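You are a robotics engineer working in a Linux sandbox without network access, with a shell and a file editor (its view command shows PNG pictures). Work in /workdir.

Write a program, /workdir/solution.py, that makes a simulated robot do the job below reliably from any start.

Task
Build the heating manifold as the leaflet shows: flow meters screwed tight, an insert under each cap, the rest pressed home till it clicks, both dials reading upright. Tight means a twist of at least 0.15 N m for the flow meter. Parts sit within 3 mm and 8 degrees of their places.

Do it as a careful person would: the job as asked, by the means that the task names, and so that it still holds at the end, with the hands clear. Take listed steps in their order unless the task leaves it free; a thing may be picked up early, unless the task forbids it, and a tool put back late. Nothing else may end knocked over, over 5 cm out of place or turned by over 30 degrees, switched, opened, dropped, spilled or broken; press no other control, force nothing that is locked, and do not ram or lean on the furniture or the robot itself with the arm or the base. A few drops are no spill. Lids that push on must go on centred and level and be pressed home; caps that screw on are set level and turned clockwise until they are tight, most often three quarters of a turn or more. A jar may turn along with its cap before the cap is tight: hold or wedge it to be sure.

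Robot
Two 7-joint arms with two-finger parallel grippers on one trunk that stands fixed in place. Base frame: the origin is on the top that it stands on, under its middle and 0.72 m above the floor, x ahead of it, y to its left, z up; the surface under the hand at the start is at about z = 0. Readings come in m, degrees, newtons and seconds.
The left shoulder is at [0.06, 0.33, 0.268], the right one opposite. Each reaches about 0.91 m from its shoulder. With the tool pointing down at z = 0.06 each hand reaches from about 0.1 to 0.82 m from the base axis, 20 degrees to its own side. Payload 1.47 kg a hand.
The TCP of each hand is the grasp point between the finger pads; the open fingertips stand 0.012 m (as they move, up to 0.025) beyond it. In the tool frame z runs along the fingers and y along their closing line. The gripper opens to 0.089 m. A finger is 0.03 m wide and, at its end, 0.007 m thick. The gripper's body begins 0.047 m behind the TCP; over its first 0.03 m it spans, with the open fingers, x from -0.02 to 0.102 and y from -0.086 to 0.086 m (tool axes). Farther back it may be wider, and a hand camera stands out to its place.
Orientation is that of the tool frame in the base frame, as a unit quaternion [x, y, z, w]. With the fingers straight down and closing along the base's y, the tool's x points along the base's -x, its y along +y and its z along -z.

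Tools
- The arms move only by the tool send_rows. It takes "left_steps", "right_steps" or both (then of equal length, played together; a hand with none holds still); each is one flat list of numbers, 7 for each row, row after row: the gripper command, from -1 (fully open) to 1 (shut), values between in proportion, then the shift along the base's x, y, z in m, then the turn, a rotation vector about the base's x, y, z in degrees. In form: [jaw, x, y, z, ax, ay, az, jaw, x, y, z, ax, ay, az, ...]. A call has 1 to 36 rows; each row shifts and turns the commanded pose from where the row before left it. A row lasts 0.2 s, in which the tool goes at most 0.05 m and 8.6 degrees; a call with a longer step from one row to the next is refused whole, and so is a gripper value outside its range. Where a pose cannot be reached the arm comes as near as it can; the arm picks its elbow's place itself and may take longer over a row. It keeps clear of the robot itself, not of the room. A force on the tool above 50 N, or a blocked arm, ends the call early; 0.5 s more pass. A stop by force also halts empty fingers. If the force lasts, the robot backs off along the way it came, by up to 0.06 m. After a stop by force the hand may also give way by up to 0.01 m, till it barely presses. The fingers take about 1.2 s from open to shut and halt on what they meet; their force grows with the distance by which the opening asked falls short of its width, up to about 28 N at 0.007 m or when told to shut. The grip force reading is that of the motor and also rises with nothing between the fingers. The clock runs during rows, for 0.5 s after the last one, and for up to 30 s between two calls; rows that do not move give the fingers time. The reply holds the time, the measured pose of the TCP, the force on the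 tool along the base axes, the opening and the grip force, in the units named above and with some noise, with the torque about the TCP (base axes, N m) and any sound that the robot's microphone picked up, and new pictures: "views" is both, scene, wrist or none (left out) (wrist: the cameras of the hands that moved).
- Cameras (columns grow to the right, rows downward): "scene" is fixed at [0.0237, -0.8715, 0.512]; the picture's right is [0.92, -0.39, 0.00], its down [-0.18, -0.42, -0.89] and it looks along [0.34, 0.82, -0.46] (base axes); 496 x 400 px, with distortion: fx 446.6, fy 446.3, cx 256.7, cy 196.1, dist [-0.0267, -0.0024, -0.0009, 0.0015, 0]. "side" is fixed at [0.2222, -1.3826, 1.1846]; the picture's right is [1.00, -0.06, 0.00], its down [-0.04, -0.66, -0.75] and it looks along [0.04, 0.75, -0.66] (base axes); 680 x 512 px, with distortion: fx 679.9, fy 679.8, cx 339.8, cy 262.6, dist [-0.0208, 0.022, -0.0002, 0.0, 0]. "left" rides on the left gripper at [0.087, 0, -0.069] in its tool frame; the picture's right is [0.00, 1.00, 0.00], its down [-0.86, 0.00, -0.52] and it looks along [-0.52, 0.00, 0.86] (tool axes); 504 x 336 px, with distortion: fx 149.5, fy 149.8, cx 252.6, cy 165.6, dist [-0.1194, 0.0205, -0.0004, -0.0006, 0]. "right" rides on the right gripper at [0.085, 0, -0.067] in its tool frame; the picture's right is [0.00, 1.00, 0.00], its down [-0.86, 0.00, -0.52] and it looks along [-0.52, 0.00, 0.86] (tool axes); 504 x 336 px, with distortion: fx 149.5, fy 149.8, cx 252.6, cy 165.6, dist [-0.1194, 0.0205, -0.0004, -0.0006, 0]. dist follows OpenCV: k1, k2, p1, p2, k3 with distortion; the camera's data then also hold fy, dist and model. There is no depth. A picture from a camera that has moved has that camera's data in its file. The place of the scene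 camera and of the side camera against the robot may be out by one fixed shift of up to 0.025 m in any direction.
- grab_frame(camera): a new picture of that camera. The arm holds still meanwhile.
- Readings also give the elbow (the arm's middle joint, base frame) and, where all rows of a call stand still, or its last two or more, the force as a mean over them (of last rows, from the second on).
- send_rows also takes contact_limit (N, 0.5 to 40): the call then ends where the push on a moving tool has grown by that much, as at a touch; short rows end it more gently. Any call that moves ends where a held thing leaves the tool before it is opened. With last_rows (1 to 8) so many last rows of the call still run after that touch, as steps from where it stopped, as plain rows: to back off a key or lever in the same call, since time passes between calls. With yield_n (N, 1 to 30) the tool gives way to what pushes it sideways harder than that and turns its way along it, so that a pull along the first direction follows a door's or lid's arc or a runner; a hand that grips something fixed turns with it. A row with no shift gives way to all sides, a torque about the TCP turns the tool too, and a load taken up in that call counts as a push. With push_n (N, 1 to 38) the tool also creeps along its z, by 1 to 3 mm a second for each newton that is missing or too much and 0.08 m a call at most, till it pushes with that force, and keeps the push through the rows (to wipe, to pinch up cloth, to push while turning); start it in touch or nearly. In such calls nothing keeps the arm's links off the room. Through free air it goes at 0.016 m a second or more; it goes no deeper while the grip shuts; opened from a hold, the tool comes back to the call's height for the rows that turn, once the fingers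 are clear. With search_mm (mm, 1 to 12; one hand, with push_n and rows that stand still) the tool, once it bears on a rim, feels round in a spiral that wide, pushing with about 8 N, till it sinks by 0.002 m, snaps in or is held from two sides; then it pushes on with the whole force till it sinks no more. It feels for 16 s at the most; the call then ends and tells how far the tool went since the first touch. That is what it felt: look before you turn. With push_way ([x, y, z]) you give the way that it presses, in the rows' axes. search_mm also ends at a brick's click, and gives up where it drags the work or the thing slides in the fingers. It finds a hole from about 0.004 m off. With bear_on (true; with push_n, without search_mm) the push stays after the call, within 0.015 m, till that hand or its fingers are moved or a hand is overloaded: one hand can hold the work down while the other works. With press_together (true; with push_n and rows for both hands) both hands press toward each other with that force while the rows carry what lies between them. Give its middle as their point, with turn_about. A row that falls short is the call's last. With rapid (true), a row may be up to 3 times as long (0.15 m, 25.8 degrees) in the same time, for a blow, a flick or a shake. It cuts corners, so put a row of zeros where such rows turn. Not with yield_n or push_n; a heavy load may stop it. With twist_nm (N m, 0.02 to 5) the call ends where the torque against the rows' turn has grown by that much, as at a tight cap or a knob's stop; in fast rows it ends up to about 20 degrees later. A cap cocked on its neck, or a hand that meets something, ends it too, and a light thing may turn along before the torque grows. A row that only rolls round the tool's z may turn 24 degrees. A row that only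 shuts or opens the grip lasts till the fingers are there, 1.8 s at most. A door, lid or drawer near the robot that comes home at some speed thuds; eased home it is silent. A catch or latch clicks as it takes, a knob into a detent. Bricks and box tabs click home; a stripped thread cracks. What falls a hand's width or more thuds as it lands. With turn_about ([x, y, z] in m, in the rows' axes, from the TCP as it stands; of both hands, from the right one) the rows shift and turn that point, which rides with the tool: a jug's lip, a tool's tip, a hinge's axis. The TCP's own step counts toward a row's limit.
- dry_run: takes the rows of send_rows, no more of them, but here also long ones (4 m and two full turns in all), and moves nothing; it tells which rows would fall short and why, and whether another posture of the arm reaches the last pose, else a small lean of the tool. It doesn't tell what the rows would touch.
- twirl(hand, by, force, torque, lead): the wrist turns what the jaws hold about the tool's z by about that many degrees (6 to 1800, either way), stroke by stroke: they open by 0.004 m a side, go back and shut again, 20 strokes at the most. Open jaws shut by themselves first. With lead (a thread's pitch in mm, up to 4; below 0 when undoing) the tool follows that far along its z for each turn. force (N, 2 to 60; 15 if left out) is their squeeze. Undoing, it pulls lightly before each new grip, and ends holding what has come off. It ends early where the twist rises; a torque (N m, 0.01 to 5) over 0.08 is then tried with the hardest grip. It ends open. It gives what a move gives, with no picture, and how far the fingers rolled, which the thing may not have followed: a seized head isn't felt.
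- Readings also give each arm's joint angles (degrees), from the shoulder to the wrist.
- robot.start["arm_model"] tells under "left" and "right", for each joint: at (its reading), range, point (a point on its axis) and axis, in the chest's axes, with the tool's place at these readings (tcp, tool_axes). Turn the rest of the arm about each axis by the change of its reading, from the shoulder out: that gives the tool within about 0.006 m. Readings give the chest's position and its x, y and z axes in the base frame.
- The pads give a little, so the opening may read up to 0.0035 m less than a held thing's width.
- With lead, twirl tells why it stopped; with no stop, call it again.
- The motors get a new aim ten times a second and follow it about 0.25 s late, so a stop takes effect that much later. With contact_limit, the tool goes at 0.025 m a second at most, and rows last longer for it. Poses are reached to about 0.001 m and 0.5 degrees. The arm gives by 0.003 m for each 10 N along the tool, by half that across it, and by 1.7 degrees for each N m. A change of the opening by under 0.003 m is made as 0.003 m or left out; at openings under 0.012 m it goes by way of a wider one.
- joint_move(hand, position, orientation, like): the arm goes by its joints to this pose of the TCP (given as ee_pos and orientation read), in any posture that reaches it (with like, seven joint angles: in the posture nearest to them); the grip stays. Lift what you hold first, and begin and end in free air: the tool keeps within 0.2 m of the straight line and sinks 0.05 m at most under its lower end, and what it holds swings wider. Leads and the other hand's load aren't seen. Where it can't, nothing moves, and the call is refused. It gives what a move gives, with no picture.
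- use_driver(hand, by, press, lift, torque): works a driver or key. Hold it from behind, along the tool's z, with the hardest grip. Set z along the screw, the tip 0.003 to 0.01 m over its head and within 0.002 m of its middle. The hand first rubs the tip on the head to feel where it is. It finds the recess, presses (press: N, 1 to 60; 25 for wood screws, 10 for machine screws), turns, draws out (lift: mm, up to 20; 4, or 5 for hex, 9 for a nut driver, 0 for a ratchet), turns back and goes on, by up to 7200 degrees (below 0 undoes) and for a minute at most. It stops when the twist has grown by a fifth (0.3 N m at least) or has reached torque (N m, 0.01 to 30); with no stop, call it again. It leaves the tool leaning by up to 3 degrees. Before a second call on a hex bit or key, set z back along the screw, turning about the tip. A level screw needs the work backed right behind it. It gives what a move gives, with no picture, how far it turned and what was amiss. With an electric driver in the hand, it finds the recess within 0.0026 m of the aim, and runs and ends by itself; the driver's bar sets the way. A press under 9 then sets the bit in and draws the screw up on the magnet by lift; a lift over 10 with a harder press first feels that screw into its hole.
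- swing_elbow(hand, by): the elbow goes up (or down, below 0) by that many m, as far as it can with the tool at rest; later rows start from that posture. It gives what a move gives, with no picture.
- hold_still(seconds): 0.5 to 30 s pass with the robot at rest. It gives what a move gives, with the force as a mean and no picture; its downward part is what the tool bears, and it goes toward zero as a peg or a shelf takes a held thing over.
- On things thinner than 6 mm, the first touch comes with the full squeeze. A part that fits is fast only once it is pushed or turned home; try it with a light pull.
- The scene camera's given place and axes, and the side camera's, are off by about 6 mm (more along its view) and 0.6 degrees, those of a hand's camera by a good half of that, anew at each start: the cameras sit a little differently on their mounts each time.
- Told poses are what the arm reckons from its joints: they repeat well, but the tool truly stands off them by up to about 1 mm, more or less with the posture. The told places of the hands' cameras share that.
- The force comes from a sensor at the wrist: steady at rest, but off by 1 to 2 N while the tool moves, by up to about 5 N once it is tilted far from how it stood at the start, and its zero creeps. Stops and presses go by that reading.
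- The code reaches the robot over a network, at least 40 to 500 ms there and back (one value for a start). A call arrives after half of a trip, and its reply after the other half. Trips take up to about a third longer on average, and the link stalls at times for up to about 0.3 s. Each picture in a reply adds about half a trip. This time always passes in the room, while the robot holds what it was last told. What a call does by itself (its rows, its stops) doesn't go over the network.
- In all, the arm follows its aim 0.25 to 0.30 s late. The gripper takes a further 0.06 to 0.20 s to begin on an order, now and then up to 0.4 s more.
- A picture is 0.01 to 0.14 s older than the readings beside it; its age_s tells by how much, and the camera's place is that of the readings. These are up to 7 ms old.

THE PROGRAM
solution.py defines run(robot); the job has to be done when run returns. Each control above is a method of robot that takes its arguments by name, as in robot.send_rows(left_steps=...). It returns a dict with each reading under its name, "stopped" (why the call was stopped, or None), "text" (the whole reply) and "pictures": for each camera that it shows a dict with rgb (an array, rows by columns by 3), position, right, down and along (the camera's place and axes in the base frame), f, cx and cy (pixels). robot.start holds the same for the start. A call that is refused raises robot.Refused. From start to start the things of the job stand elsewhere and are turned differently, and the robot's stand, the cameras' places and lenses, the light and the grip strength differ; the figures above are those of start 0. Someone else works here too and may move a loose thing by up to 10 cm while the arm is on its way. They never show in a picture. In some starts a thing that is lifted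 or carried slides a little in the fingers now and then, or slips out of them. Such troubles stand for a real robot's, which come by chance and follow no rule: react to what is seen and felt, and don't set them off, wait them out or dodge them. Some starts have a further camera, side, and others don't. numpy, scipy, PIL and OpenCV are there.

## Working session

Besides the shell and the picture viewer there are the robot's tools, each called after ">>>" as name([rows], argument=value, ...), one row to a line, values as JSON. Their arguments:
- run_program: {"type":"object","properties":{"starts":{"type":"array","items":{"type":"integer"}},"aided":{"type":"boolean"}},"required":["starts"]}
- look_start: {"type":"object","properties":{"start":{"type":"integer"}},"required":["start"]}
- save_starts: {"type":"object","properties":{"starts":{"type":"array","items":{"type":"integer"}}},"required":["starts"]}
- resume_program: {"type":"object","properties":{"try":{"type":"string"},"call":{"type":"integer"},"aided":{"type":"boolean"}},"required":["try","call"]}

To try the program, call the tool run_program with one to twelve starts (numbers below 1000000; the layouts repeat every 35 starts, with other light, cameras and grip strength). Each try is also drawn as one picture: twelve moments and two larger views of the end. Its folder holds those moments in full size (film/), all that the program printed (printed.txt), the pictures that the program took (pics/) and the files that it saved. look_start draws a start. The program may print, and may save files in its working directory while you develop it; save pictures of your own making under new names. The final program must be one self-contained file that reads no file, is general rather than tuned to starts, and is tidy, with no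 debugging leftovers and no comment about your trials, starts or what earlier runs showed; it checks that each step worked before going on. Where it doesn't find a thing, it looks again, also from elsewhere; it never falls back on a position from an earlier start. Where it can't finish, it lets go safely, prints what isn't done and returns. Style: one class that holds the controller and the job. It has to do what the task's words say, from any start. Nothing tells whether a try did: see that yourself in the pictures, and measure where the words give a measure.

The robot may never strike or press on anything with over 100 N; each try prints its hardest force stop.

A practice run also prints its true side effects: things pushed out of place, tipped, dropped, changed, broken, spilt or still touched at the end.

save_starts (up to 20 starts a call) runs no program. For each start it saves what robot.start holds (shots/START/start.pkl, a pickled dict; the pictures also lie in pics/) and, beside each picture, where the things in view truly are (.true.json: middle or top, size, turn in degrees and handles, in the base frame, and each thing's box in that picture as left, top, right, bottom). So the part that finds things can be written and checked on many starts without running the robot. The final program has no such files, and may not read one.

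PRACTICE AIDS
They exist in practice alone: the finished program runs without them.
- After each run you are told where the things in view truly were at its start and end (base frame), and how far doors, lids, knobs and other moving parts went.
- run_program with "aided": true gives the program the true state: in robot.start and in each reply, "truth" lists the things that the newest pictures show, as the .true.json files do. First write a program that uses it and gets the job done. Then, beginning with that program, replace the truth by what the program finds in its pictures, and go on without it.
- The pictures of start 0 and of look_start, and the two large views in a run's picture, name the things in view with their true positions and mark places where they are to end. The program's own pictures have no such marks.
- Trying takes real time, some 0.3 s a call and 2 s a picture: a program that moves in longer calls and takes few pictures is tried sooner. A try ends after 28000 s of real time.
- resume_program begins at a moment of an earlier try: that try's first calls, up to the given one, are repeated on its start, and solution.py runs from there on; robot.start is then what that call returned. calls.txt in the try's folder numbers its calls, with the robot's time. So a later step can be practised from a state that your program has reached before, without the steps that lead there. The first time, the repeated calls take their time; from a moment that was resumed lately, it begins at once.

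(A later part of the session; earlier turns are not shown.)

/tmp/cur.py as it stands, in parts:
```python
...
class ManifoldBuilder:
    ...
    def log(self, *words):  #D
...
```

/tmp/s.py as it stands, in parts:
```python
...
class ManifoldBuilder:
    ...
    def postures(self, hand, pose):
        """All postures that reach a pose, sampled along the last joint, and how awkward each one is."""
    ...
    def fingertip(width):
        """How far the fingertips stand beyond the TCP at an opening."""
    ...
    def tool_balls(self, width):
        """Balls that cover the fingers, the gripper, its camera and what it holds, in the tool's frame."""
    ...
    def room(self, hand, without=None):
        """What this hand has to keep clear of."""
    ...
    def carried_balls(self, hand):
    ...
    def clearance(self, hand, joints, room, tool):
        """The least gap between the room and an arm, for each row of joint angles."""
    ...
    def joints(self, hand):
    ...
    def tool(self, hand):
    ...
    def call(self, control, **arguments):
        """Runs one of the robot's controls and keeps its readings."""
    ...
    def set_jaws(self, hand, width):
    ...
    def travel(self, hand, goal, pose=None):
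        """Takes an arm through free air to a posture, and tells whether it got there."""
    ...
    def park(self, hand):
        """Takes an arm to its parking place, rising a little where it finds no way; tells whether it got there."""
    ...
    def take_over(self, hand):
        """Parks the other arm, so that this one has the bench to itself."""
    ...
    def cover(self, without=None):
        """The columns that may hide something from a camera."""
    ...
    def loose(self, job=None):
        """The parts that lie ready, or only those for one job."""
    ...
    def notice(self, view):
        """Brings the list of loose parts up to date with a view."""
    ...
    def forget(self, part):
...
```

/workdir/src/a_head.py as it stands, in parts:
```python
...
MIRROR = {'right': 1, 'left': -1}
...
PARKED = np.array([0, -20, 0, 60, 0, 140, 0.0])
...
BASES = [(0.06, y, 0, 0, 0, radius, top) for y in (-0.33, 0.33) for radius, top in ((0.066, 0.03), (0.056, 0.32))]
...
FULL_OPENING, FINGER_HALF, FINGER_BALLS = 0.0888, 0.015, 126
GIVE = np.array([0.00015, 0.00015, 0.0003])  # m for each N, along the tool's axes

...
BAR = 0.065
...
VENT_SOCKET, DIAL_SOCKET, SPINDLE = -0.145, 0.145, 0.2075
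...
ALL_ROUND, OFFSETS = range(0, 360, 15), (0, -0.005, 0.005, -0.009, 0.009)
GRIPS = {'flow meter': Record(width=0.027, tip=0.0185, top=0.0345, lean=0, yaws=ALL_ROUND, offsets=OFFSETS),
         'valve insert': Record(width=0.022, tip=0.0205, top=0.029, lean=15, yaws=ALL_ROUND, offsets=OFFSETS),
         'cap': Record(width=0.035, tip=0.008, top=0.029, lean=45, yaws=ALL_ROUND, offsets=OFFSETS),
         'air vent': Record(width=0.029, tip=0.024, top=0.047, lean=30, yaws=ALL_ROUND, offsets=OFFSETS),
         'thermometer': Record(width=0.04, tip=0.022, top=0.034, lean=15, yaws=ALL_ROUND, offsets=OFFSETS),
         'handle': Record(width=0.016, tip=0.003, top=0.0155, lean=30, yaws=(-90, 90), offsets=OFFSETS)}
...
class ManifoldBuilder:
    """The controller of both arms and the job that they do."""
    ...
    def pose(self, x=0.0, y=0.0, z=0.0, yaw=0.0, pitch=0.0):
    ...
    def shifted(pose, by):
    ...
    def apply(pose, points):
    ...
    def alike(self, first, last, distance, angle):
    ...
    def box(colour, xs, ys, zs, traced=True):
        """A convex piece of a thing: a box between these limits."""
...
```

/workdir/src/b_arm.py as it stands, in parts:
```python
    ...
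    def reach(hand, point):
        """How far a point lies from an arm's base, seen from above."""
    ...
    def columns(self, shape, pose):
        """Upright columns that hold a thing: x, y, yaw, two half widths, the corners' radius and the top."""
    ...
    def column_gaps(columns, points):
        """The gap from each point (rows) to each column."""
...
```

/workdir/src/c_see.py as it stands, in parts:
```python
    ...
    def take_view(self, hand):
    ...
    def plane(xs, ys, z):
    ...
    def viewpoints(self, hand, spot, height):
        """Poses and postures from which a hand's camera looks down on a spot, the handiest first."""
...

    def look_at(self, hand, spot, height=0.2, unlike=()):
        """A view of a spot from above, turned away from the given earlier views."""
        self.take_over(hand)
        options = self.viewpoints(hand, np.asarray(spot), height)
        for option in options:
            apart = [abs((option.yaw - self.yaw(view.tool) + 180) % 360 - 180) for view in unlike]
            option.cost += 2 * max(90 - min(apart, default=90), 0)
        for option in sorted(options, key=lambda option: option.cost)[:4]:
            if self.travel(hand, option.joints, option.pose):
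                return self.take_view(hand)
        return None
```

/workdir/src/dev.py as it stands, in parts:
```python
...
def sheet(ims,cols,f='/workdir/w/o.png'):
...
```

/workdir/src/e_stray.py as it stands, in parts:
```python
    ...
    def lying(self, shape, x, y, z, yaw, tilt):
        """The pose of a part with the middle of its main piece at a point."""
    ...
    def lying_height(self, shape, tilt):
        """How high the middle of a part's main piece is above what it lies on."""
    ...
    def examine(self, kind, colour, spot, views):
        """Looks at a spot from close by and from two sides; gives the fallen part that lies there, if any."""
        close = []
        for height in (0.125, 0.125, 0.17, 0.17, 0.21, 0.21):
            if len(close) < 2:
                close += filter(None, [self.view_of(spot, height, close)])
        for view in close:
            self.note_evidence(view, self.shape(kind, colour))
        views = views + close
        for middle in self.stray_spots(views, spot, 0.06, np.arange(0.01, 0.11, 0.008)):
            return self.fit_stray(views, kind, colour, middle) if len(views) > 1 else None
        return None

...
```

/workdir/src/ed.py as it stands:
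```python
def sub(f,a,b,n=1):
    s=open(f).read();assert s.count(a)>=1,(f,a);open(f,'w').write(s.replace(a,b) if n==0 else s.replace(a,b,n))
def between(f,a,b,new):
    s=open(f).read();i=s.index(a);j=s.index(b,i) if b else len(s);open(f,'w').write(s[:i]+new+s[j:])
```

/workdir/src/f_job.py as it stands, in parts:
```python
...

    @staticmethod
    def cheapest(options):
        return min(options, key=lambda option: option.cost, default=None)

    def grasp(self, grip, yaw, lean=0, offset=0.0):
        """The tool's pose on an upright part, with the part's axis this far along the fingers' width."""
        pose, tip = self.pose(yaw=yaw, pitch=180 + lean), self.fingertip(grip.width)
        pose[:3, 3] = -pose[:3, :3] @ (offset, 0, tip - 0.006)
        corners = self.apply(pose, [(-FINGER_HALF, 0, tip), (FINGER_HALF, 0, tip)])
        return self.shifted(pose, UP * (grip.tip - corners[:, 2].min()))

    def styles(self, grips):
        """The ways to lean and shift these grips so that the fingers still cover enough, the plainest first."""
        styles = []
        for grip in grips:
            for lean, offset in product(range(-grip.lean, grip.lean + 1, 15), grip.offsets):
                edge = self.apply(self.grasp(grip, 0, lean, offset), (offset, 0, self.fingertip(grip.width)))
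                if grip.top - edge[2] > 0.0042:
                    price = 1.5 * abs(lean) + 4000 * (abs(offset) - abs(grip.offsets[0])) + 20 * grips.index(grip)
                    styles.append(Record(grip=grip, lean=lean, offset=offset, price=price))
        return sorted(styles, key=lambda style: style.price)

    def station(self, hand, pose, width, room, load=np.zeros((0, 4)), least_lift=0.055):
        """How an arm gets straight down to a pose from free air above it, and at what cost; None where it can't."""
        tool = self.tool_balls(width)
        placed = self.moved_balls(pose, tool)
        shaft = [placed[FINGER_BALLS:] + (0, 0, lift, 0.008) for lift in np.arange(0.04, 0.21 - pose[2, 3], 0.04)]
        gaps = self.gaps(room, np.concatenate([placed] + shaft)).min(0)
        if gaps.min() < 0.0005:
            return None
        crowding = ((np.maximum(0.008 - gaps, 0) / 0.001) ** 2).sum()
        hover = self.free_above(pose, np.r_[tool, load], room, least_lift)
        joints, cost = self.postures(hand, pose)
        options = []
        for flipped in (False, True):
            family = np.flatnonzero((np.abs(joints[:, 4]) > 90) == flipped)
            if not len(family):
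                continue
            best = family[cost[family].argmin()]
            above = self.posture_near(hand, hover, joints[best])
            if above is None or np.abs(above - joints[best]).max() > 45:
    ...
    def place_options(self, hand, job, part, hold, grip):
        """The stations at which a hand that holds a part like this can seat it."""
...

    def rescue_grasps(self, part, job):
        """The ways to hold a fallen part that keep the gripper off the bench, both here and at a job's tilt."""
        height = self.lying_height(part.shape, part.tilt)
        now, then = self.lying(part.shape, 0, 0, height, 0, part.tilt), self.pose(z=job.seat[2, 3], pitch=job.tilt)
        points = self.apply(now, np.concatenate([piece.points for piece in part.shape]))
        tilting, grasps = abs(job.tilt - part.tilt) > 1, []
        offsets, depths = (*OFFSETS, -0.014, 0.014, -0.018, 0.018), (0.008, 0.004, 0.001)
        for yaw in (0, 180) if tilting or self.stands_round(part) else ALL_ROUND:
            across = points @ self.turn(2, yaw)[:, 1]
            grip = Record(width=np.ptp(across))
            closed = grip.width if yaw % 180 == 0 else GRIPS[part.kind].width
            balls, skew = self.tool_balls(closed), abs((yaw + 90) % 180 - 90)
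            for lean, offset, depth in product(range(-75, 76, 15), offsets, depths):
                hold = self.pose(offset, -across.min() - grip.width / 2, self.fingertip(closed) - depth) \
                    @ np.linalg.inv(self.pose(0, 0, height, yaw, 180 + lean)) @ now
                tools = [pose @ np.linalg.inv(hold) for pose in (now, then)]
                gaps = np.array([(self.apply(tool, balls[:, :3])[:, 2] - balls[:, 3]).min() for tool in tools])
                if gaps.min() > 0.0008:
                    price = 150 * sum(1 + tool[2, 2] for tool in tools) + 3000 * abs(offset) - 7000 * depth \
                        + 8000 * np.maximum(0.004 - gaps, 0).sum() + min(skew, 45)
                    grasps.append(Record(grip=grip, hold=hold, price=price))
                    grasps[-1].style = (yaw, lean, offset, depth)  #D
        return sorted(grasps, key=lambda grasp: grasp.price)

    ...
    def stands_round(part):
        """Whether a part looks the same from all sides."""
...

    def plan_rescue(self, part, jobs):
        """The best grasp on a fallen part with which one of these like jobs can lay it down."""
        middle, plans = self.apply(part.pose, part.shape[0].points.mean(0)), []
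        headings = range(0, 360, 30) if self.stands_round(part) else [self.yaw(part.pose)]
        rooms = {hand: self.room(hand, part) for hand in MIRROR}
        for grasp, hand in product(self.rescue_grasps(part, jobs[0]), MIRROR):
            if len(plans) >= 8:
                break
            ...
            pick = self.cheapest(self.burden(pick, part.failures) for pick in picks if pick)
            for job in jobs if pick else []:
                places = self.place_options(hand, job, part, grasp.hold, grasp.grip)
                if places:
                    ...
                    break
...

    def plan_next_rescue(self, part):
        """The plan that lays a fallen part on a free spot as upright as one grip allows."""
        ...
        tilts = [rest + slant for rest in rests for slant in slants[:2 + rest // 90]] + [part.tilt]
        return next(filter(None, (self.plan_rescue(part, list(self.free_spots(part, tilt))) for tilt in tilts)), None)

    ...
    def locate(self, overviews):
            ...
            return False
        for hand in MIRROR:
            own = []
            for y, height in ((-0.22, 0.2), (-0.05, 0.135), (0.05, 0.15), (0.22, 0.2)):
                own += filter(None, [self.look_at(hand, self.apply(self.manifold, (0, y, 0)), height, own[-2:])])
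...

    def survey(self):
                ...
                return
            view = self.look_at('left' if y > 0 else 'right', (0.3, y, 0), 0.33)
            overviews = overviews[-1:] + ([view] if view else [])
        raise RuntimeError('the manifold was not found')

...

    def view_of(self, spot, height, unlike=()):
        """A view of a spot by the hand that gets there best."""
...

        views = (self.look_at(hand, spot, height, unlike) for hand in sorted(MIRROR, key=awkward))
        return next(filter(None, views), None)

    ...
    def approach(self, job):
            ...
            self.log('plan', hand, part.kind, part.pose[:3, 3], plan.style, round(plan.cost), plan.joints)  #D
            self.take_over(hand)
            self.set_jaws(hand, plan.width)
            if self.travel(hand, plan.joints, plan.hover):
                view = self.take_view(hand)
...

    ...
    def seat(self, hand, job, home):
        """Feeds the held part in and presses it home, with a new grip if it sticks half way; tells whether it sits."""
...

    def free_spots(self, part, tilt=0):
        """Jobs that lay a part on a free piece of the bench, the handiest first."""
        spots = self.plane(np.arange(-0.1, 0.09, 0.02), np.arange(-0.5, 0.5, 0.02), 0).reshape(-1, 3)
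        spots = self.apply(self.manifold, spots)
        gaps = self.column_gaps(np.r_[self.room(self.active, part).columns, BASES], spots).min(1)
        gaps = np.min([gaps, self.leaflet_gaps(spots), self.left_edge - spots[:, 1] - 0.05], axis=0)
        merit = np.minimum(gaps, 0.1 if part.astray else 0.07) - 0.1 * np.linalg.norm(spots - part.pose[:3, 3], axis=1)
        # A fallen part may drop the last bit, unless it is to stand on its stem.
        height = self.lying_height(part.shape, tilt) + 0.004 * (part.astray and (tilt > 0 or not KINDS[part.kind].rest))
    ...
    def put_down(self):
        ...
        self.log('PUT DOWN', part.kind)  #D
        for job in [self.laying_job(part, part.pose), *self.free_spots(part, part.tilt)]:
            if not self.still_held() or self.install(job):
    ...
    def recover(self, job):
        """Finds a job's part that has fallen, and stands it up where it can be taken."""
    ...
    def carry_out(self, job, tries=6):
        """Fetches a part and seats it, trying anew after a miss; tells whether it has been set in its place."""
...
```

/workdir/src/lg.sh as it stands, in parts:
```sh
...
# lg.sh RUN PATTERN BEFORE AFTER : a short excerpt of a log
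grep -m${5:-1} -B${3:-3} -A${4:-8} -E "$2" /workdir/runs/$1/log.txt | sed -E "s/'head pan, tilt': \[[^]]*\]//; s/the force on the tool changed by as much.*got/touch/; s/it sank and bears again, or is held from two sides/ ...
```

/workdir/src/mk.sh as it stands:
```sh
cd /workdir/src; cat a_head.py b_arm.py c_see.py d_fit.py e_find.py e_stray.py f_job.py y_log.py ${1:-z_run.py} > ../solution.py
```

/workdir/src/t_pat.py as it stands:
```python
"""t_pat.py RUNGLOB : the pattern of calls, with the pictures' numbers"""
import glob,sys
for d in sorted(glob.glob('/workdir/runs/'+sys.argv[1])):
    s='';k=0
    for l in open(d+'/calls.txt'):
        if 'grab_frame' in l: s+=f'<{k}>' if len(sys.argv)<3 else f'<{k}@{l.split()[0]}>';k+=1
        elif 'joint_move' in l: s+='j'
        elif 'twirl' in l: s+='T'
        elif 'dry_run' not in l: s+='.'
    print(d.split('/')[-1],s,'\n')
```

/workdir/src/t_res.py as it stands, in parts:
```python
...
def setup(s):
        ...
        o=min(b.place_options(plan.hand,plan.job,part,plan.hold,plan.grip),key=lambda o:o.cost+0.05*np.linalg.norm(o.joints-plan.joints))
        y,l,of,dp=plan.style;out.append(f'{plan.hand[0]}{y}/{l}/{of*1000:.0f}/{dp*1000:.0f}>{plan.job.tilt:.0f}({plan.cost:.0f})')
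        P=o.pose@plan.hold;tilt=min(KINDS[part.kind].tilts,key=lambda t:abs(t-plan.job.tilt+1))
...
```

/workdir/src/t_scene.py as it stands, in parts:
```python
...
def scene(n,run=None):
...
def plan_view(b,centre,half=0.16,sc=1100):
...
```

```bash
cd /workdir/src; python - <<'EOF'
from ed import sub, between
between('f_job.py','    def rescue_grasps(','    @staticmethod\n    def stands_round', '''    @staticmethod
    def skin(shape):
        """Points spread all over a thing."""
        return np.concatenate([np.linspace(piece.points, np.roll(piece.points, len(piece.points) // step, 0), 12)
                               for piece in shape for step in (2, 4)], 1).reshape(-1, 3)

    def pinches(self, points, offsets):
        """The offsets and depths at which the pads take these points, with the span that they close on and how much
        of that span lies on their very edges, from where a part is squeezed out."""
        x, y, z = points.T
        for offset, depth in product(offsets, (0.008, 0.004, 0.001)):
            inside = np.minimum(FINGER_HALF - np.abs(x + offset), depth - z)
            sure, near = y[inside > 0.003], y[inside > -0.001]
            if len(sure) and np.ptp(sure) > max(np.ptp(near) - 0.008, 0.004):
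                yield offset, depth, (near.min(), near.max()), np.ptp(near) - np.ptp(sure)

    def rescue_grasps(self, part, job):
        """The ways to hold a fallen part that keep the gripper off the bench, both here and at a job's tilt."""
        height = self.lying_height(part.shape, part.tilt)
        now, then = self.lying(part.shape, 0, 0, height, 0, part.tilt), self.pose(z=job.seat[2, 3], pitch=job.tilt)
        yaws, leans, offsets = (0, 180), range(-75, 76, 15), (*OFFSETS, -0.014, 0.014, -0.018, 0.018)
        if abs(job.tilt - part.tilt) < 1 and not self.stands_round(part):  # any grip will do, also close along a bar
            yaws = np.array(ALL_ROUND) + self.yaw(self.manifold) - self.yaw(part.pose)
            leans, offsets = (0, -8, 8, -15, 15, -30, 30, -45, 45), np.linspace(-0.03, 0.03, 25)
        skin, grasps = self.skin(part.shape), []
        for yaw, lean in product(yaws, leans):
            seen = np.linalg.inv(self.pose(0, 0, height, yaw, 180 + lean)) @ now
            for offset, depth, span, brink in self.pinches(self.apply(seen, skin), offsets):
                grip = Record(width=span[1] - span[0])
                closed = grip.width if yaw % 180 == 0 else min(GRIPS[part.kind].width, grip.width)
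                hold = self.pose(offset, -np.mean(span), self.fingertip(closed) - depth) @ seen
                balls, tools = self.tool_balls(closed), [pose @ np.linalg.inv(hold) for pose in (now, then)]
                gaps = np.array([(self.apply(tool, balls[:, :3])[:, 2] - balls[:, 3]).min() for tool in tools])
                if gaps.min() > 0.0008:
                    price = 150 * sum(1 + tool[2, 2] for tool in tools) + 3000 * abs(offset) - 7000 * depth \\
                        + 8000 * np.maximum(0.004 - gaps, 0).sum() + min(abs((yaw + 90) % 180 - 90), 45) + 30000 * brink
                    grasps.append(Record(grip=grip, hold=hold, price=price))
                    grasps[-1].style = (round(yaw), lean, offset, depth)  #D
                    grasps[-1].brink = brink  #D
        return sorted(grasps, key=lambda grasp: grasp.price)

''')
s=open('t_res.py').read().replace(">{plan.job.tilt:.0f}({plan.cost:.0f})",">{plan.job.tilt:.0f}({plan.cost:.0f},b{plan.brink*1000:.1f})");open('t_res.py','w').write(s)
EOF
sh mk.sh; (timeout 570 python t_res.py > ../w/res_new.txt; cat ../w/res_new.txt)
```

```text
0 handl 90 [133 -28] l179/0/0/1>90(64,b0.0) r0/60/-9/1>-0(263,b0.0) OK(84) 2s
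1 therm 180 [   0 -196] r180/-45/9/1>90(194,b0.0) r180/-45/5/8>-0(64,b0.0) OK(58) 2s
2 air v 90 [  68 -402] r0/45/-9/8>-0(99,b0.0) OK(51) 1s
3 air v 90 [  -3 -276] r180/-45/18/8>-0(259,b0.5) OK(53) 2s
6 valve 78 [-289  126] r0/45/-9/4>-0(100,b0.0) OK(64) 2s
7 valve 78 [  4 -13] l-140/0/3/8>78(16,b0.0) l180/-15/0/4>-0(110,b0.0) OK(49) 4s
8 valve 78 [-208   12] r-3/-8/-2/4>78(58,b0.0) r180/-45/9/4>-0(95,b0.0) OK(62) 5s
9 flow  90 [  5 101] r209/0/10/4>90(101,b0.0) r180/-30/5/4>-0(111,b0.0) OK(52) 6s
10 flow  65 [ 14 282] l0/30/-5/8>-0(20,b0.0) OK(31) 1s
11 flow  90 [ 42 167] NONE 19s
12 handl 180 [123 -81] l309/-8/-8/1>180(149,b0.0) r180/0/-9/1>135(113,b0.0) l180/-30/5/1>25(133,b0.0) OK(59) 5s
13 therm 180 [ -42 -154] NONE 4s
14 air v 90 [ 123 -156] l264/0/0/8>90(-7,b0.0) l0/45/-9/8>-0(93,b0.0) OK(28) 4s
15 air v 90 [ 120 -149] l472/8/-2/8>90(52,b0.0) l0/45/-9/8>-0(93,b0.0) OK(28) 4s
16 cap 180 [-179 -169] r180/-30/0/1>90(154,b0.0) l0/45/0/1>-0(115,b0.0) OK(62) 3s
17 cap 0 [ -73 -207] OK(32) 0s
18 cap 90 [-155 -166] r180/0/0/8>25(117,b0.0) OK(32) 1s
19 valve 78 [ 37 243] NONE 13s
20 valve 78 [ -8 310] l0/45/-9/4>-0(119,b0.0) OK(69) 3s
21 valve 78 [ 27 142] r180/-15/0/1>-0(138,b0.0) OK(52) 3s
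22 flow  0 [ 67 230] OK(27) 0s
23 flow  90 [-170  329] l357/-8/0/8>90(165,b0.0) l180/-30/9/1>-0(219,b0.5) OK(138) 4s
24 flow  90 [ 11 309] l289/15/-5/8>90(233,b0.0) l180/-30/5/1>-0(194,b0.0) OK(139) 5s
25 handl 90 [-20 244] l-134/0/10/4>90(84,b0.0) l0/60/-9/1>-0(230,b0.0) OK(56) 3s
26 therm 54 [36 37] r180/-15/-5/8>-0(78,b0.0) OK(38) 2s
27 air v 90 [  56 -223] l108/0/0/8>90(-5,b0.0) r0/45/-9/8>-0(95,b0.0) OK(31) 5s
28 air v 90 [   8 -209] l271/0/0/8>90(-7,b0.0) r0/45/-9/8>-0(95,b0.0) OK(30) 4s
29 cap 180 [-179  -57] l180/-45/5/4>90(115,b0.0) l180/-45/0/1>-0(95,b0.0) OK(35) 2s
31 cap 90 [-149 -143] l180/-15/0/8>25(29,b0.0) OK(60) 2s
32 cap 180 [  -5 -192] l0/60/-18/1>90(204,b0.0) r180/-30/0/4>-0(123,b0.0) OK(33) 2s
33 valve 78 [-202  314] l-85/8/-12/8>78(117,b0.1) l180/-45/9/4>-0(92,b0.0) OK(51) 6s
34 valve 78 [-57 133] r183/0/-15/1>78(100,b0.7) r0/0/-8/8>78(20,b0.0) r0/0/-8/8>78(20,b0.0) r0/0/-8/8>78(20,b0.0) r0/0/-8/8>78(20,b0.0) 14s
36 flow  90 [ -8 161] l257/0/0/8>90(12,b0.0) l0/45/-9/4>-0(107,b0.0) OK(28) 4s
37 flow  90 [-33 521] l9/0/0/8>90(-38,b0.0) l0/60/-9/8>-0(100,b0.0) OK(28) 3s
38 flow  90 [-35 214] l172/0/0/8>90(-32,b0.0) l180/-30/5/4>-0(107,b0.0) OK(27) 3s
39 handl 0 [  48 -270] OK(92) 0s
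40 therm 0 [ 16 -59] OK(33) 0s
41 air v 90 [  96 -234] r0/45/-9/8>-0(99,b0.0) OK(53) 2s
42 air v 90 [ 305 -523] r180/-15/-5/4>-0(174,b0.0) OK(51) 2s
43 cap 90 [11 37] l98/0/-2/8>90(28,b0.6) r180/-45/0/4>-0(115,b0.0) OK(57) 6s
44 cap 0 [-276   12] OK(113) 4s
45 cap 180 [-188 -433] r180/-30/0/1>90(153,b0.0) r180/-30/0/1>-0(165,b0.0) OK(58) 2s
46 valve 78 [-53 156] r-47/0/15/4>78(86,b0.0) r0/45/-9/4>-0(105,b0.0) OK(71) 7s
47 valve 0 [ 27 442] OK(76) 2s
48 valve 0 [ -5 302] OK(46) 1s
49 flow  90 [117 407] l180/-15/-14/1>-0(227,b0.0) OK(134) 1s
50 flow  90 [150 362] l0/45/-9/4>-0(123,b0.0) OK(135) 1s
51 flow  90 [ 69 324] l0/45/-5/4>-0(125,b0.0) OK(134) 1s
```

```bash
cd /workdir/src; cat > t_34.py <<'EOF'
from t_res import *
s=next(s for s in S if s['i']==34);b,part,job=setup(s)
print(b.manifold[:2,3],b.left_edge)
for step in range(2):
    plan=b.plan_next_rescue(part)
    o=min(b.place_options(plan.hand,plan.job,part,plan.hold,plan.grip),key=lambda o:o.cost+0.05*np.linalg.norm(o.joints-plan.joints))
    P=o.pose@plan.hold;part.pose=b.lying(part.shape,*b.apply(P,part.shape[0].points.mean(0))[:2],b.lying_height(part.shape,78),b.yaw(P),78)
    print(part.pose[:3,3],b.yaw(part.pose),[j.seat[:2,3] for j in b.free_spots(part,0)])
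    jobs=list(b.free_spots(part,0));G=b.rescue_grasps(part,jobs[0]);middle=b.apply(part.pose, part.shape[0].points.mean(0))
    for g in G[:14]:
        print(g.style,round(g.price),[(bool(b.station(h,b.lying(part.shape,*middle,b.yaw(part.pose),78)@np.linalg.inv(g.hold),g.grip.width+0.01,b.room(h,part))),[len(b.place_options(h,j,part,g.hold,g.grip)) for j in jobs]) for h in MIRROR])
    break
sheet([plan_view(b,b.manifold[:2,3],0.45,700)],1)
EOF
timeout 300 python t_34.py
```

```text
[0.3232 0.2075] 0.8800000000000017
[0.3003 0.2475 0.0068] -4.913926018702695e-16 [array([0.3632, 0.5475]), array([0.3232, 0.6475]), array([0.3232, 0.2475])]
(180, -15, 0, 0.004) 63 [(False, [0, 0, 0]), (False, [12, 12, 0])]
(180, -30, 0.005, 0.004) 67 [(False, [0, 0, 0]), (False, [18, 19, 0])]
(0, 45, -0.009, 0.004) 67 [(False, [0, 0, 0]), (False, [19, 24, 0])]
(180, -45, 0.009, 0.004) 67 [(False, [0, 0, 0]), (False, [24, 24, 0])]
(180, -45, 0.009, 0.008) 68 [(False, [0, 0, 0]), (False, [24, 24, 0])]
(0, 45, -0.009, 0.008) 68 [(False, [0, 0, 0]), (False, [19, 24, 0])]
(0, 60, -0.009, 0.008) 69 [(False, [0, 0, 0]), (False, [22, 24, 0])]
(0, 30, 0, 0.001) 72 [(False, [0, 0, 0]), (False, [15, 12, 0])]
(180, -30, 0, 0.001) 72 [(False, [0, 0, 0]), (False, [18, 19, 0])]
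(0, 30, -0.005, 0.004) 73 [(False, [0, 0, 0]), (False, [15, 12, 0])]
(0, 45, -0.005, 0.004) 77 [(False, [0, 0, 0]), (False, [19, 24, 0])]
(180, -45, 0.005, 0.004) 77 [(False, [0, 0, 0]), (False, [24, 24, 0])]
(0, 30, -0.005, 0.001) 78 [(False, [0, 0, 0]), (False, [14, 12, 0])]
(180, -30, 0.005, 0.001) 78 [(False, [0, 0, 0]), (False, [18, 19, 0])]
```

View /workdir/w/o.png

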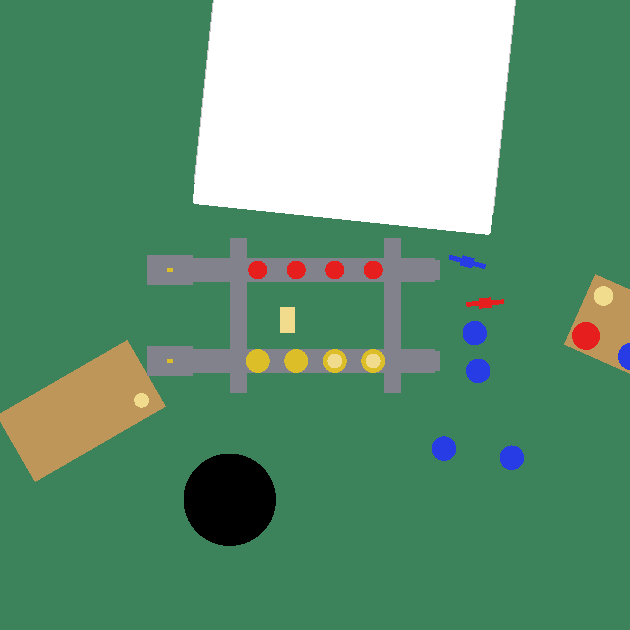

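```bash
cd /workdir/src; grep -n "def reach" -A3 b_arm.py; python - <<'EOF'
from ed import sub, between
sub('f_job.py','''    def plan_rescue(self, part, jobs):
        """The best grasp on a fallen part with which one of these like jobs can lay it down."""
''','''    def plan_rescue(self, part, tilt):
        """The best grasp on a fallen part with which a hand can lay it on a free spot at this tilt."""
''')
sub('f_job.py','''        for grasp, hand in product(self.rescue_grasps(part, jobs[0]), MIRROR):
''','''        jobs = {hand: list(self.free_spots(part, tilt, hand)) for hand in MIRROR}
        for grasp, hand in product(self.rescue_grasps(part, jobs[self.active][0]), MIRROR):
''')
sub('f_job.py','for job in jobs if pick else []:','for job in jobs[hand] if pick else []:')
sub('f_job.py','(self.plan_rescue(part, list(self.free_spots(part, tilt))) for tilt in tilts)','(self.plan_rescue(part, tilt) for tilt in tilts)')
sub('f_job.py','''    def free_spots(self, part, tilt=0):
        """Jobs that lay a part on a free piece of the bench, the handiest first."""
''','''    def free_spots(self, part, tilt=0, hand=None):
        """Jobs that lay a part on a free piece of the bench, the handiest first, for one hand if that is given."""
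''')
sub('f_job.py','''        gaps = self.column_gaps(np.r_[self.room(self.active, part).columns, BASES], spots).min(1)
''','''        frame = self.columns([self.box('grey', (-BAR, BAR), (VENT_SOCKET, SPINDLE), (0, 0.01))], self.manifold)
        gaps = self.column_gaps(np.r_[self.room(self.active, part).columns, BASES, frame], spots).min(1)
''')
sub('f_job.py','''        # A fallen part may drop the last bit''','''        if hand:
            merit -= [0.4 * max(self.reach(hand, spot) - 0.65, 0) for spot in spots]
        # A fallen part may drop the last bit''')
sub('f_job.py','*self.free_spots(part, part.tilt)]:','*self.free_spots(part, part.tilt, self.active)]:')
EOF
sh mk.sh; cat > t_edge.py <<'EOF'
"""t_edge.py SIDE : inserts along the near bar's edge, in the scene of start 127"""
from t_scene import *
def case(n,out,y,yaw,side,tilt=78,k=5):
    r,b=scene(n)
    for job in b.jobs: job.seat=b.manifold@job.seat
    for j in b.jobs[:k+1]:
        p=b.loose(j)[0];p.fitted=True;p.pose=j.seat
    b.forget(p);b.active='left';sh=b.shape('valve insert')
    P=b.lying(sh,0,0,b.lying_height(sh,tilt),yaw,tilt);c=b.apply(P,(0,0,0.0175))
    P=b.shifted(P,b.apply(b.manifold,(-BAR+side*(0.017+out),y,0))-c*(1,1,0))
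    part=Record(kind='valve insert',colour=None,shape=sh,pose=P,tilt=tilt,fitted=False,astray=True,failures=[]);b.parts.append(part)
    return b,part
if __name__=='__main__':
  n,side=int(sys.argv[1]),int(sys.argv[2])
  for out in map(float,sys.argv[3].split(',')):
    row=[]
    for yaw in (0,45,90,135,180):
        b,part=case(n,out/1000,-0.01,yaw,side);t0=time.time();p=b.plan_next_rescue(part)
        row.append('NONE' if p is None else f"{p.hand[0]}{p.style[0]%360}/{p.style[1]}/{p.style[2]*1000:.0f}/{p.style[3]*1000:.0f}>{p.job.tilt:.0f}({p.cost:.0f},b{p.brink*1000:.1f})")
    print(n,side,out,' '.join(f'{x:28}' for x in row),f'{time.time()-t0:.0f}s',flush=True)
EOF
(timeout 570 python t_edge.py 22 1 8,4,0,-4,-8 > ../w/e1.txt &  timeout 570 python t_edge.py 22 -1 8,4,0,-4,-8 > ../w/e2.txt; wait); cat ../w/e1.txt ../w/e2.txt
```

```text
52:    def reach(hand, point):
53-        """How far a point lies from an arm's base, seen from above."""
54-        return np.linalg.norm(point[:2] - SHOULDER[:2] * (1, MIRROR[hand]))
55-
22 1 8.0 l0/0/13/8>78(44,b0.0)        l315/0/15/4>78(73,b0.2)      r270/8/13/4>78(104,b0.1)     l225/8/15/4>78(151,b0.1)     l180/0/28/8>78(59,b0.0)      4s
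22 1 4.0 l0/0/15/8>78(90,b0.0)        l315/0/15/4>78(139,b0.2)     r270/8/13/1>78(221,b0.3)     l225/8/18/4>78(282,b2.4)     l180/0/30/8>78(71,b0.0)      5s
22 1 0.0 l0/8/15/4>78(78,b0.0)        l315/8/15/1>78(186,b1.5)     r270/8/18/4>78(383,b5.9)     l225/8/22/4>78(313,b3.6)     l180/0/30/8>78(154,b0.0)     5s
22 1 -4.0 l0/8/18/4>78(131,b0.4)       l315/8/18/1>78(276,b2.7)     NONE                         l225/8/28/4>78(418,b6.6)     l180/8/30/4>78(194,b0.3)     9s
22 1 -8.0 NONE                         NONE                         NONE                         NONE                         NONE                         13s
22 -1 8.0 l180/0/25/8>78(67,b0.0)      l315/-8/-15/4>78(156,b0.1)   l270/-8/-10/4>78(150,b0.0)   l45/0/15/4>78(73,b0.2)       l180/-15/-9/1>-0(145,b0.0)   1s
22 -1 4.0 l180/0/28/8>78(102,b0.0)     l135/8/18/4>78(287,b2.4)     l270/-8/-12/1>78(222,b0.3)   l225/0/-15/4>78(140,b0.2)    l180/-15/-14/1>-0(180,b0.0)  1s
22 -1 0.0 l180/0/30/8>78(154,b0.0)     l315/-8/-22/4>78(317,b3.6)   l90/8/18/4>78(384,b5.9)      l225/0/-15/1>78(311,b0.8)    l180/-15/-14/1>-0(209,b0.0)  1s
22 -1 -4.0 l0/-8/-30/4>78(195,b0.3)     l315/-8/-28/4>78(421,b6.6)   NONE                         l225/-8/-17/1>78(276,b2.7)   l180/-8/-17/4>78(131,b0.4)   4s
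22 -1 -8.0 NONE                         NONE                         NONE                         NONE                         NONE                         13s
```

```bash
cd /workdir/src; python - <<'EOF'
from ed import sub, between
between('c_see.py','    def look_at(',None,'''    def open_share(self, spot, pose):
        """How much of the bench round a spot the manifold leaves in sight for the camera of a tool in this pose."""
        around = np.linspace(-0.012, 0.012, 4)
        points = self.plane(spot[0] + around, spot[1] + around, 0.01).reshape(-1, 1, 3)
        rays = self.apply(pose, CAMERA) - points
        along = points + rays / rays[..., 2:] * np.arange(0.02, 0.12, 0.008)[:, None]  # from the bars' underside up
        return np.all(self.column_gaps(self.cover(), along.reshape(-1, 3)).reshape(len(points), -1) > 0, axis=1).mean()

    def look_at(self, hand, spot, height=0.2, unlike=(), share=0):
        """A view of a spot from above, turned away from the given earlier views and open by at least this share."""
        options = [option for option in self.viewpoints(hand, np.asarray(spot), height)
                   if not any(self.alike(option.pose, view.tool, 0.02, 20) for view in unlike)
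                   and (not share or self.open_share(spot, option.pose) >= share)]
        for option in options:
            apart = [abs((option.yaw - self.yaw(view.tool) + 180) % 360 - 180) for view in unlike]
            option.cost += 2 * max(90 - min(apart, default=90), 0)
        for option in sorted(options, key=lambda option: option.cost)[:4]:
            self.take_over(hand)
            if self.travel(hand, option.joints, option.pose):
                return self.take_view(hand)
        return None

''')
sub('a_head.py',"GIVE = np.array(","CAMERA = (0.086, 0, -0.068)  # the place of a hand's camera in its tool's frame\nGIVE = np.array(")
sub('f_job.py','''            own = []
''','''            self.take_over(hand)
            own = []
''')
sub('f_job.py','''            view = self.look_at('left' if y > 0 else 'right', (0.3, y, 0), 0.33)
''','''            self.take_over('left' if y > 0 else 'right')
            view = self.look_at(self.active, (0.3, y, 0), 0.33)
''')
sub('f_job.py','def view_of(self, spot, height, unlike=()):','def view_of(self, spot, height, unlike=(), share=0):')
sub('f_job.py','self.look_at(hand, spot, height, unlike) for hand','self.look_at(hand, spot, height, unlike, share) for hand')
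sub('e_stray.py','''        for height in (0.125, 0.125, 0.17, 0.17, 0.21, 0.21):
            if len(close) < 2:
                close += filter(None, [self.view_of(spot, height, close)])
''','''        for share, height, _ in product((0.85, 0.6, 0.3, 0), (0.125, 0.17, 0.21), range(2)):
            if len(close) < 2:
                close += filter(None, [self.view_of(spot, height, close, share)])
''')
EOF
tail -c 300 c_see.py; head -3 d_fit.py; sh mk.sh; cat > t_127e.py <<'EOF'
from t_127 import *
for spot in ((0.286,-0.063,0.02),(0.275,-0.055,0.02),(0.258,-0.04,0.02),(0.24,-0.04,0.02),(0.323,-0.04,0.02),(0.37,-0.04,0.02),(0.405,-0.04,0.02),(0.275,0.12,0.02)):
  for h in (0.125,0.17,0.21):
    t0=time.time();print(spot[:2],h,[[(o.yaw,round(b.open_share(spot,o.pose),1)) for o in b.viewpoints(hand,np.array(spot),h) if b.open_share(spot,o.pose)>=0.3] for hand in ['left']],round(time.time()-t0,1))
EOF
timeout 300 python t_127e.py | sed 's/np.float64//g; s/((/(/g; s/))/)/g; s/, (/:/g'
```

```text
          option.cost += 2 * max(90 - min(apart, default=90), 0)
        for option in sorted(options, key=lambda option: option.cost)[:4]:
            self.take_over(hand)
            if self.travel(hand, option.joints, option.pose):
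                return self.take_view(hand)
        return None

    # ---------------------------------------------------------------- fitting outlines

    def finger_mask(self, view):
(0.286, -0.063) 0.125 [[]] 0.0
(0.286, -0.063) 0.17 [[(330:0.5):30:0.4):60:0.6):90:0.8):120:1.0):150:1.0):180:1.0):210:1.0):240:1.0):270:0.8):300:0.8)]] 0.1
(0.286, -0.063) 0.21 [[(330:0.5):0:0.4):30:0.5):60:0.8):90:0.8):120:1.0):150:1.0):180:1.0):210:1.0):240:1.0):270:0.8):300:0.8)]] 0.1
(0.275, -0.055) 0.125 [[]] 0.0
(0.275, -0.055) 0.17 [[(90:0.5):120:0.5):150:0.8):180:0.8):210:0.8):240:0.5):270:0.5)]] 0.0
(0.275, -0.055) 0.21 [[(90:0.5):120:0.5):150:0.8):180:0.8):210:0.8):240:0.5):270:0.5)]] 0.0
(0.258, -0.04) 0.125 [[]] 0.0
(0.258, -0.04) 0.17 [[]] 0.0
(0.258, -0.04) 0.21 [[]] 0.0
(0.24, -0.04) 0.125 [[]] 0.0
(0.24, -0.04) 0.17 [[(0:0.8):330:0.8):30:0.8):60:0.8):90:0.5):270:0.5):300:0.8)]] 0.0
(0.24, -0.04) 0.21 [[(0:0.8):330:0.8):30:0.8):60:0.5):90:0.5):270:0.5):300:0.5)]] 0.0
(0.323, -0.04) 0.125 [[(180:1.0)]] 0.0
(0.323, -0.04) 0.17 [[(0:1.0):30:1.0):90:1.0):120:1.0):150:1.0):180:1.0):210:1.0):240:1.0):270:1.0):300:1.0)]] 0.0
(0.323, -0.04) 0.21 [[(0:1.0):330:1.0):30:1.0):60:1.0):90:1.0):120:1.0):150:1.0):180:1.0):210:1.0):240:1.0):270:1.0):300:1.0)]] 0.1
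(0.37, -0.04) 0.125 [[]] 0.0
(0.37, -0.04) 0.17 [[]] 0.0
(0.37, -0.04) 0.21 [[(0:0.8):30:0.8):60:0.5):330:0.8):90:0.5):270:0.5):300:0.5)]] 0.0
(0.405, -0.04) 0.125 [[]] 0.0
(0.405, -0.04) 0.17 [[]] 0.0
(0.405, -0.04) 0.21 [[(90:0.5):120:0.5):150:0.8):180:0.8):210:0.8):240:0.5):270:0.5)]] 0.0
(0.275, 0.12) 0.125 [[]] 0.0
(0.275, 0.12) 0.17 [[(90:0.5):120:0.5):150:0.8):180:0.8):210:0.7):240:0.5):270:0.4)]] 0.0
(0.275, 0.12) 0.21 [[(90:0.5):120:0.5):150:0.8):180:0.8):210:0.7):240:0.5):270:0.4)]] 0.0
```

```bash
cd /workdir/src; cat z_slip.py; cat lg.sh sm.sh rs.sh
```

```text
def run(robot):
    b=ManifoldBuilder(robot);rng=np.random.default_rng(int(abs(robot.start['pictures']['left']['rgb'].sum())%100000)+SEED)
    chosen={int(rng.choice(g)) for g in ((0,1,2,3),(4,5,6,7),(8,9,10,11),(12,13),(14,15),(16,17))}
    carry=b.carry
    def slipping(hand,job):
        k=[i for i,j in enumerate(b.jobs) if j is job]
        if not k or k[0] not in chosen: return carry(hand,job)
        chosen.remove(k[0]);part=b.held;T=b.tool(hand)
        options=b.place_options(hand,job,part,part.hold,part.grip);H=min(options,key=lambda o:o.cost).hover
        for n in range(12):
            s=rng.uniform(0,1);P=T.copy();P[:3,3]+=s*(H[:3,3]-T[:3,3]);P[2,3]+=0.01*n
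            P[:3,:3]=Rotation.from_rotvec(rng.normal(0,4,3),degrees=True).as_matrix()@P[:3,:3]
            q=b.posture_near(hand,P,b.joints(hand))
            if q is not None and b.clearance(hand,q,b.room(hand),b.carried_balls(hand))[0]>0.01 and b.travel(hand,q,P): break
        b.log('SLIP',job.kind,job.colour,round(s,2),b.tool(hand)[:3,3])
        b.set_jaws(hand,part.grip.width+0.006);b.call('hold_still',seconds=2);b.set_jaws(hand,0)
        return None,None
    b.carry=slipping;b.run()
SEED=2
#!/bin/sh
# lg.sh RUN PATTERN BEFORE AFTER : a short excerpt of a log
grep -m${5:-1} -B${3:-3} -A${4:-8} -E "$2" /workdir/runs/$1/log.txt | sed -E "s/'head pan, tilt': \[[^]]*\]//; s/the force on the tool changed by as much.*got/touch/; s/it sank and bears again, or is held from two sides/sank/; s/np.float64//g; s/array//g; s/ +/ /g" | cut -c1-${6:-170}
# short summary of troubles in runs
for d in "$@"; do echo "== $d"; grep -E "MISSED|NOT |LOST|ASIDE|NO WAY|REFUSED|PULLED|PUT DOWN|left the tool|leaves|passed its limit|blocked|LYING|REGRIP|SLIP|FOUND|RESCUE" $d/log.txt | sed -E "s/'head pan, tilt': \[[^]]*\]//; s/ +/ /g" | cut -c1-${W:-110} | head -${N:-8}; done
# short story of the recoveries in runs
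for d in "$@"; do echo "== $d"; grep -E "SLIP|TRUTH|FOUND|RESCUE|MISSED|NOT |PUT DOWN|NO WAY|REGRIP|stray|left the tool|blocked" $d/log.txt | python3 -c "
import sys,re
out=[]
for l in sys.stdin:
    l=re.sub(r'\s+',' ',l).strip();t=l.split(' ');k=t[1]
    if k=='SLIP': out.append('\n'+t[0]+' '+' '.join(t[2:4])[:9]+' '+re.search(r' (\d\.\d+) \[',l).group(1))
    elif k=='TRUTH': pass
    elif k=='stray': out.append('s'+t[-1])
    elif k=='truth': out.append('[true '+t[-1]+' e'+str(round(max(abs(float(x)) for x in re.search(r'\[(.*?)\]',l).group(1).split())))+']')
    elif k=='RESCUE': out.append(t[2][0]+t[3]+'>'+t[4])
    else: out.append(' '.join(t[1:3]) if k in('NO','NOT','PUT') else k[:9])
print(' '.join(out))
"; done
```

>>> run_program(starts=[127])

```text
start 127: the program ran to its end; ended at 1029 s after 422 calls; force stops 0; side effects: none; picture: runs/035_start127/film.png
truly, at the start (base frame, m): valve insert middle [0.203, 0.443, 0.024], turned -73.0 degrees; valve insert middle [0.22, 0.39, 0.024], turned -73.0 degrees; valve insert middle [0.236, 0.338, 0.024], turned -73.0 degrees; valve insert middle [0.252, 0.285, 0.024], turned -73.0 degrees; flow meter middle [0.26, 0.461, 0.044], turned -73.0 degrees; blue valve cap middle [0.145, -0.277, 0.015], turned -84.0 degrees; flow meter middle [0.277, 0.408, 0.044], turned -73.0 degrees; blue valve cap middle [0.203, -0.276, 0.015], turned -94.0 degrees; flow meter middle [0.293, 0.356, 0.044], turned -73.0 degrees; blue valve cap middle [0.207, -0.341, 0.015], turned -60.0 degrees; flow meter middle [0.31, 0.303, 0.044], turned -73.0 degrees; blue valve cap middle [0.315, -0.301, 0.015], turned -62.0 degrees; air vent middle [0.244, -0.426, 0.043], turned -103.0 degrees; red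 thermometer middle [0.184, -0.411, 0.023], turned -103.0 degrees; red handle middle [0.436, -0.219, 0.01], turned -109.0 degrees; air vent middle [0.228, -0.496, 0.043], turned -103.0 degrees
truly, at the end (base frame, m): valve insert middle [0.258, -0.015, 0.083], turned -162.0 degrees; valve insert middle [0.258, 0.04, 0.083], turned -141.0 degrees; valve insert middle [0.258, -0.07, 0.083], turned -132.0 degrees; valve insert middle [0.258, -0.125, 0.083], turned -131.0 degrees; flow meter middle [0.388, -0.07, 0.097], turned -170.0 degrees; blue valve cap middle [0.258, 0.04, 0.09], turned -83.0 degrees; flow meter middle [0.388, 0.04, 0.097], turned -130.0 degrees; blue valve cap middle [0.258, -0.125, 0.09], turned -94.0 degrees; flow meter middle [0.388, -0.015, 0.097], turned -132.0 degrees; blue valve cap middle [0.258, -0.015, 0.09], turned -46.0 degrees; flow meter middle [0.388, -0.125, 0.097], turned -132.0 degrees; blue valve cap middle [0.258, -0.07, 0.09], turned -62.0 degrees; air vent middle [0.258, -0.188, 0.094], turned -44.0 degrees; red thermometer middle [0.388, 0.102, 0.082], turned -90.0 degrees; red handle middle [0.388, 0.165, 0.081], turned -90.0 degrees; air vent middle [0.388, -0.188, 0.094], turned -29.0 degrees
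```

```bash
cd /workdir; grep -nE "LOST|patch|stray|FOUND|RESCUE|MISSED|PUT DOWN|NOT " runs/035_start127/log.txt | sed -E 's/ +/ /g' | cut -c1-190 | head -20; python src/t_pat.py 035_start127 | cut -c1-600; grep -n '#D' src/f_job.py | sed -E 's/ +/ /g' | cut -c1-170 | grep -i "lost\|rescue\|found\|truth"
```

```text
355:733.4 MISSED
035_start127 jj<0>j<1>j<2>j<3>jjj<4>j<5>j<6>j<7>j.j<8>.<9>..jj<10>....<11>jj<12>.j<13>.<14>..jj<15>........TT.<16>.j<17>.<18>..j<19>......TT.<20>.jj<21>.<22>..jj<23>........TT.<24>.j<25>.<26>..jj<27>.......TT.<28>.jj<29>.<30>..j<31>........<32>.j<33>.<34>..j<35>........<36>.j<37>.<38>..j<39>.......<40>.j<41>.<42>..j<43>.......<44>.jj<45>.<46>..jj<47>.......<48>.j<49>.<50>..jj<51>.......<52>.j<53>...<54>j<55>.<56>..jj<57>......<58>.jjjjj.jjjj<59>.<60>..jj<61>......<62>.jj<63>..<64>..j<65>.........<66>.j<67>..<68>..j<69>........<70>j.jj<71>.<72>..jj<73>..........<74><75>j.j<76>.<77>..jj<78>.....

533: self.log('LOST', self.held.kind) #D
535: self.log('TRUTH', [(t['name'], t['centre'], t['tilt']) for t in self.truth or [] if self.held.kind in t['name']]) #D
544: self.log('NO RESCUE') #D
546: self.log('RESCUE', plan.hand, round(part.tilt), round(plan.job.tilt), plan.style, round(plan.cost), plan.job.seat[:3, 3], plan.joints) #D
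562: self.log('NOT FOUND') #D
564: self.check(part, 'FOUND') #D
```

```bash
cd /workdir/src; sed -n 525,572p f_job.py | grep '#D' | cut -c1-150; cat > t_127f.py <<'EOF'
from t_127 import *
np.set_printoptions(precision=6,suppress=True)
f=lambda a:np.round(a,6).tolist()
open('z_res.py','w').write(f'''
def run(robot):
    b=ManifoldBuilder(robot);b.manifold=np.array({f(b.manifold)});b.mount={{'left':np.array({f(b.mount['left'])}),'right':np.array({f(b.mount['right'])})}}
    b.leaflet=np.array({f(b.leaflet)});b.left_edge={b.left_edge};b.blocks={[tuple(f(x)) for x in b.blocks]}
    for job in b.jobs: job.seat=b.manifold@job.seat
    for j in b.jobs[:DONE]:
        j.done=j.placed=True;b.parts.append(Record(kind=j.kind,colour=j.colour,shape=b.shape(j.kind,j.colour),pose=j.seat,fitted=True,astray=False,tilt=0,failures=[]))
    b.active=min(MIRROR,key=lambda h:-np.abs(b.joints(h)-PARKED).max());b.fallen=np.array([0.3,0.0,0])
    note=b.note_bench;b.note_bench=lambda v:None
    job=b.jobs[DONE];b.notice(b.view_of(np.array([0.28,0.33,0]),0.2));b.notice(b.view_of(np.array([0.28,-0.33,0]),0.2));n=len(b.loose(job));b.recover(job)
    print('loose',n,len(b.loose(job)));print(b.carry_out(job) if len(b.loose(job))>n else 'no');b.park(b.active)
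DONE=4
''')
EOF
python t_127f.py; sh mk.sh z_res.py; sed -n 126,132p ../runs/034_start127/calls.txt; cat > z_edge.py <<'EOF'

def run(robot):
    b=ManifoldBuilder(robot);rng=np.random.default_rng(int(abs(robot.start['pictures']['left']['rgb'].sum())%100000)+SEED)
    b.jobs=b.jobs[:8]+b.jobs[12:13];b.jobs[8].placed=b.jobs[8].done=True;chosen={4,5,6,7}
    carry=b.carry
    def slipping(hand,job):
        k=[i for i,j in enumerate(b.jobs) if j is job]
        if not k or k[0] not in chosen: return carry(hand,job)
        chosen.remove(k[0]);part=b.held
        options=b.place_options(hand,job,part,part.hold,part.grip);H=min(options,key=lambda o:o.cost).hover
        x,y=rng.choice((-1,1,1))*rng.uniform(0.012,0.036),rng.uniform(-0.09,0.22)
        for n in range(12):
            P=H.copy();P[:2,3]=b.apply(b.manifold,(-BAR+x,y,0))[:2];P[2,3]+=0.01*n
            P[:3,:3]=Rotation.from_rotvec(rng.normal(0,4,3),degrees=True).as_matrix()@P[:3,:3]
            qs,c=b.postures(hand,P)
            if len(qs) and b.clearance(hand,qs[c.argmin()],b.room(hand),b.carried_balls(hand))[0]>0.01 and b.travel(hand,qs[c.argmin()],P): break
        b.log('SLIP',job.kind,job.colour,round(x,3),b.tool(hand)[:3,3])
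        b.set_jaws(hand,part.grip.width+0.006);b.call('hold_still',seconds=2);b.set_jaws(hand,0)
        return None,None
    b.carry=slipping;b.run()
SEED=1
EOF
```

```text
            self.log('SHIFTED', part.kind, self.opening(hand))  #D
            self.log('LOST', self.held.kind)  #D
            self.take_view(self.active)  #D
            self.log('TRUTH', [(t['name'], t['centre'], t['tilt']) for t in self.truth or [] if self.held.kind in t['name']])  #D
            self.log('NO RESCUE')  #D
        self.log('RESCUE', plan.hand, round(part.tilt), round(plan.job.tilt), plan.style, round(plan.cost), plan.job.seat[:3, 3], plan.joints)  #D
                self.log('NOT FOUND')  #D
            self.check(part, 'FOUND')  #D
126 573.6 s grab_frame
127 575.1 s send_rows
128 576.7 s send_rows
129 578.8 s joint_move
130 580.0 s joint_move
131 580.0 s grab_frame
132 583.4 s joint_move
```

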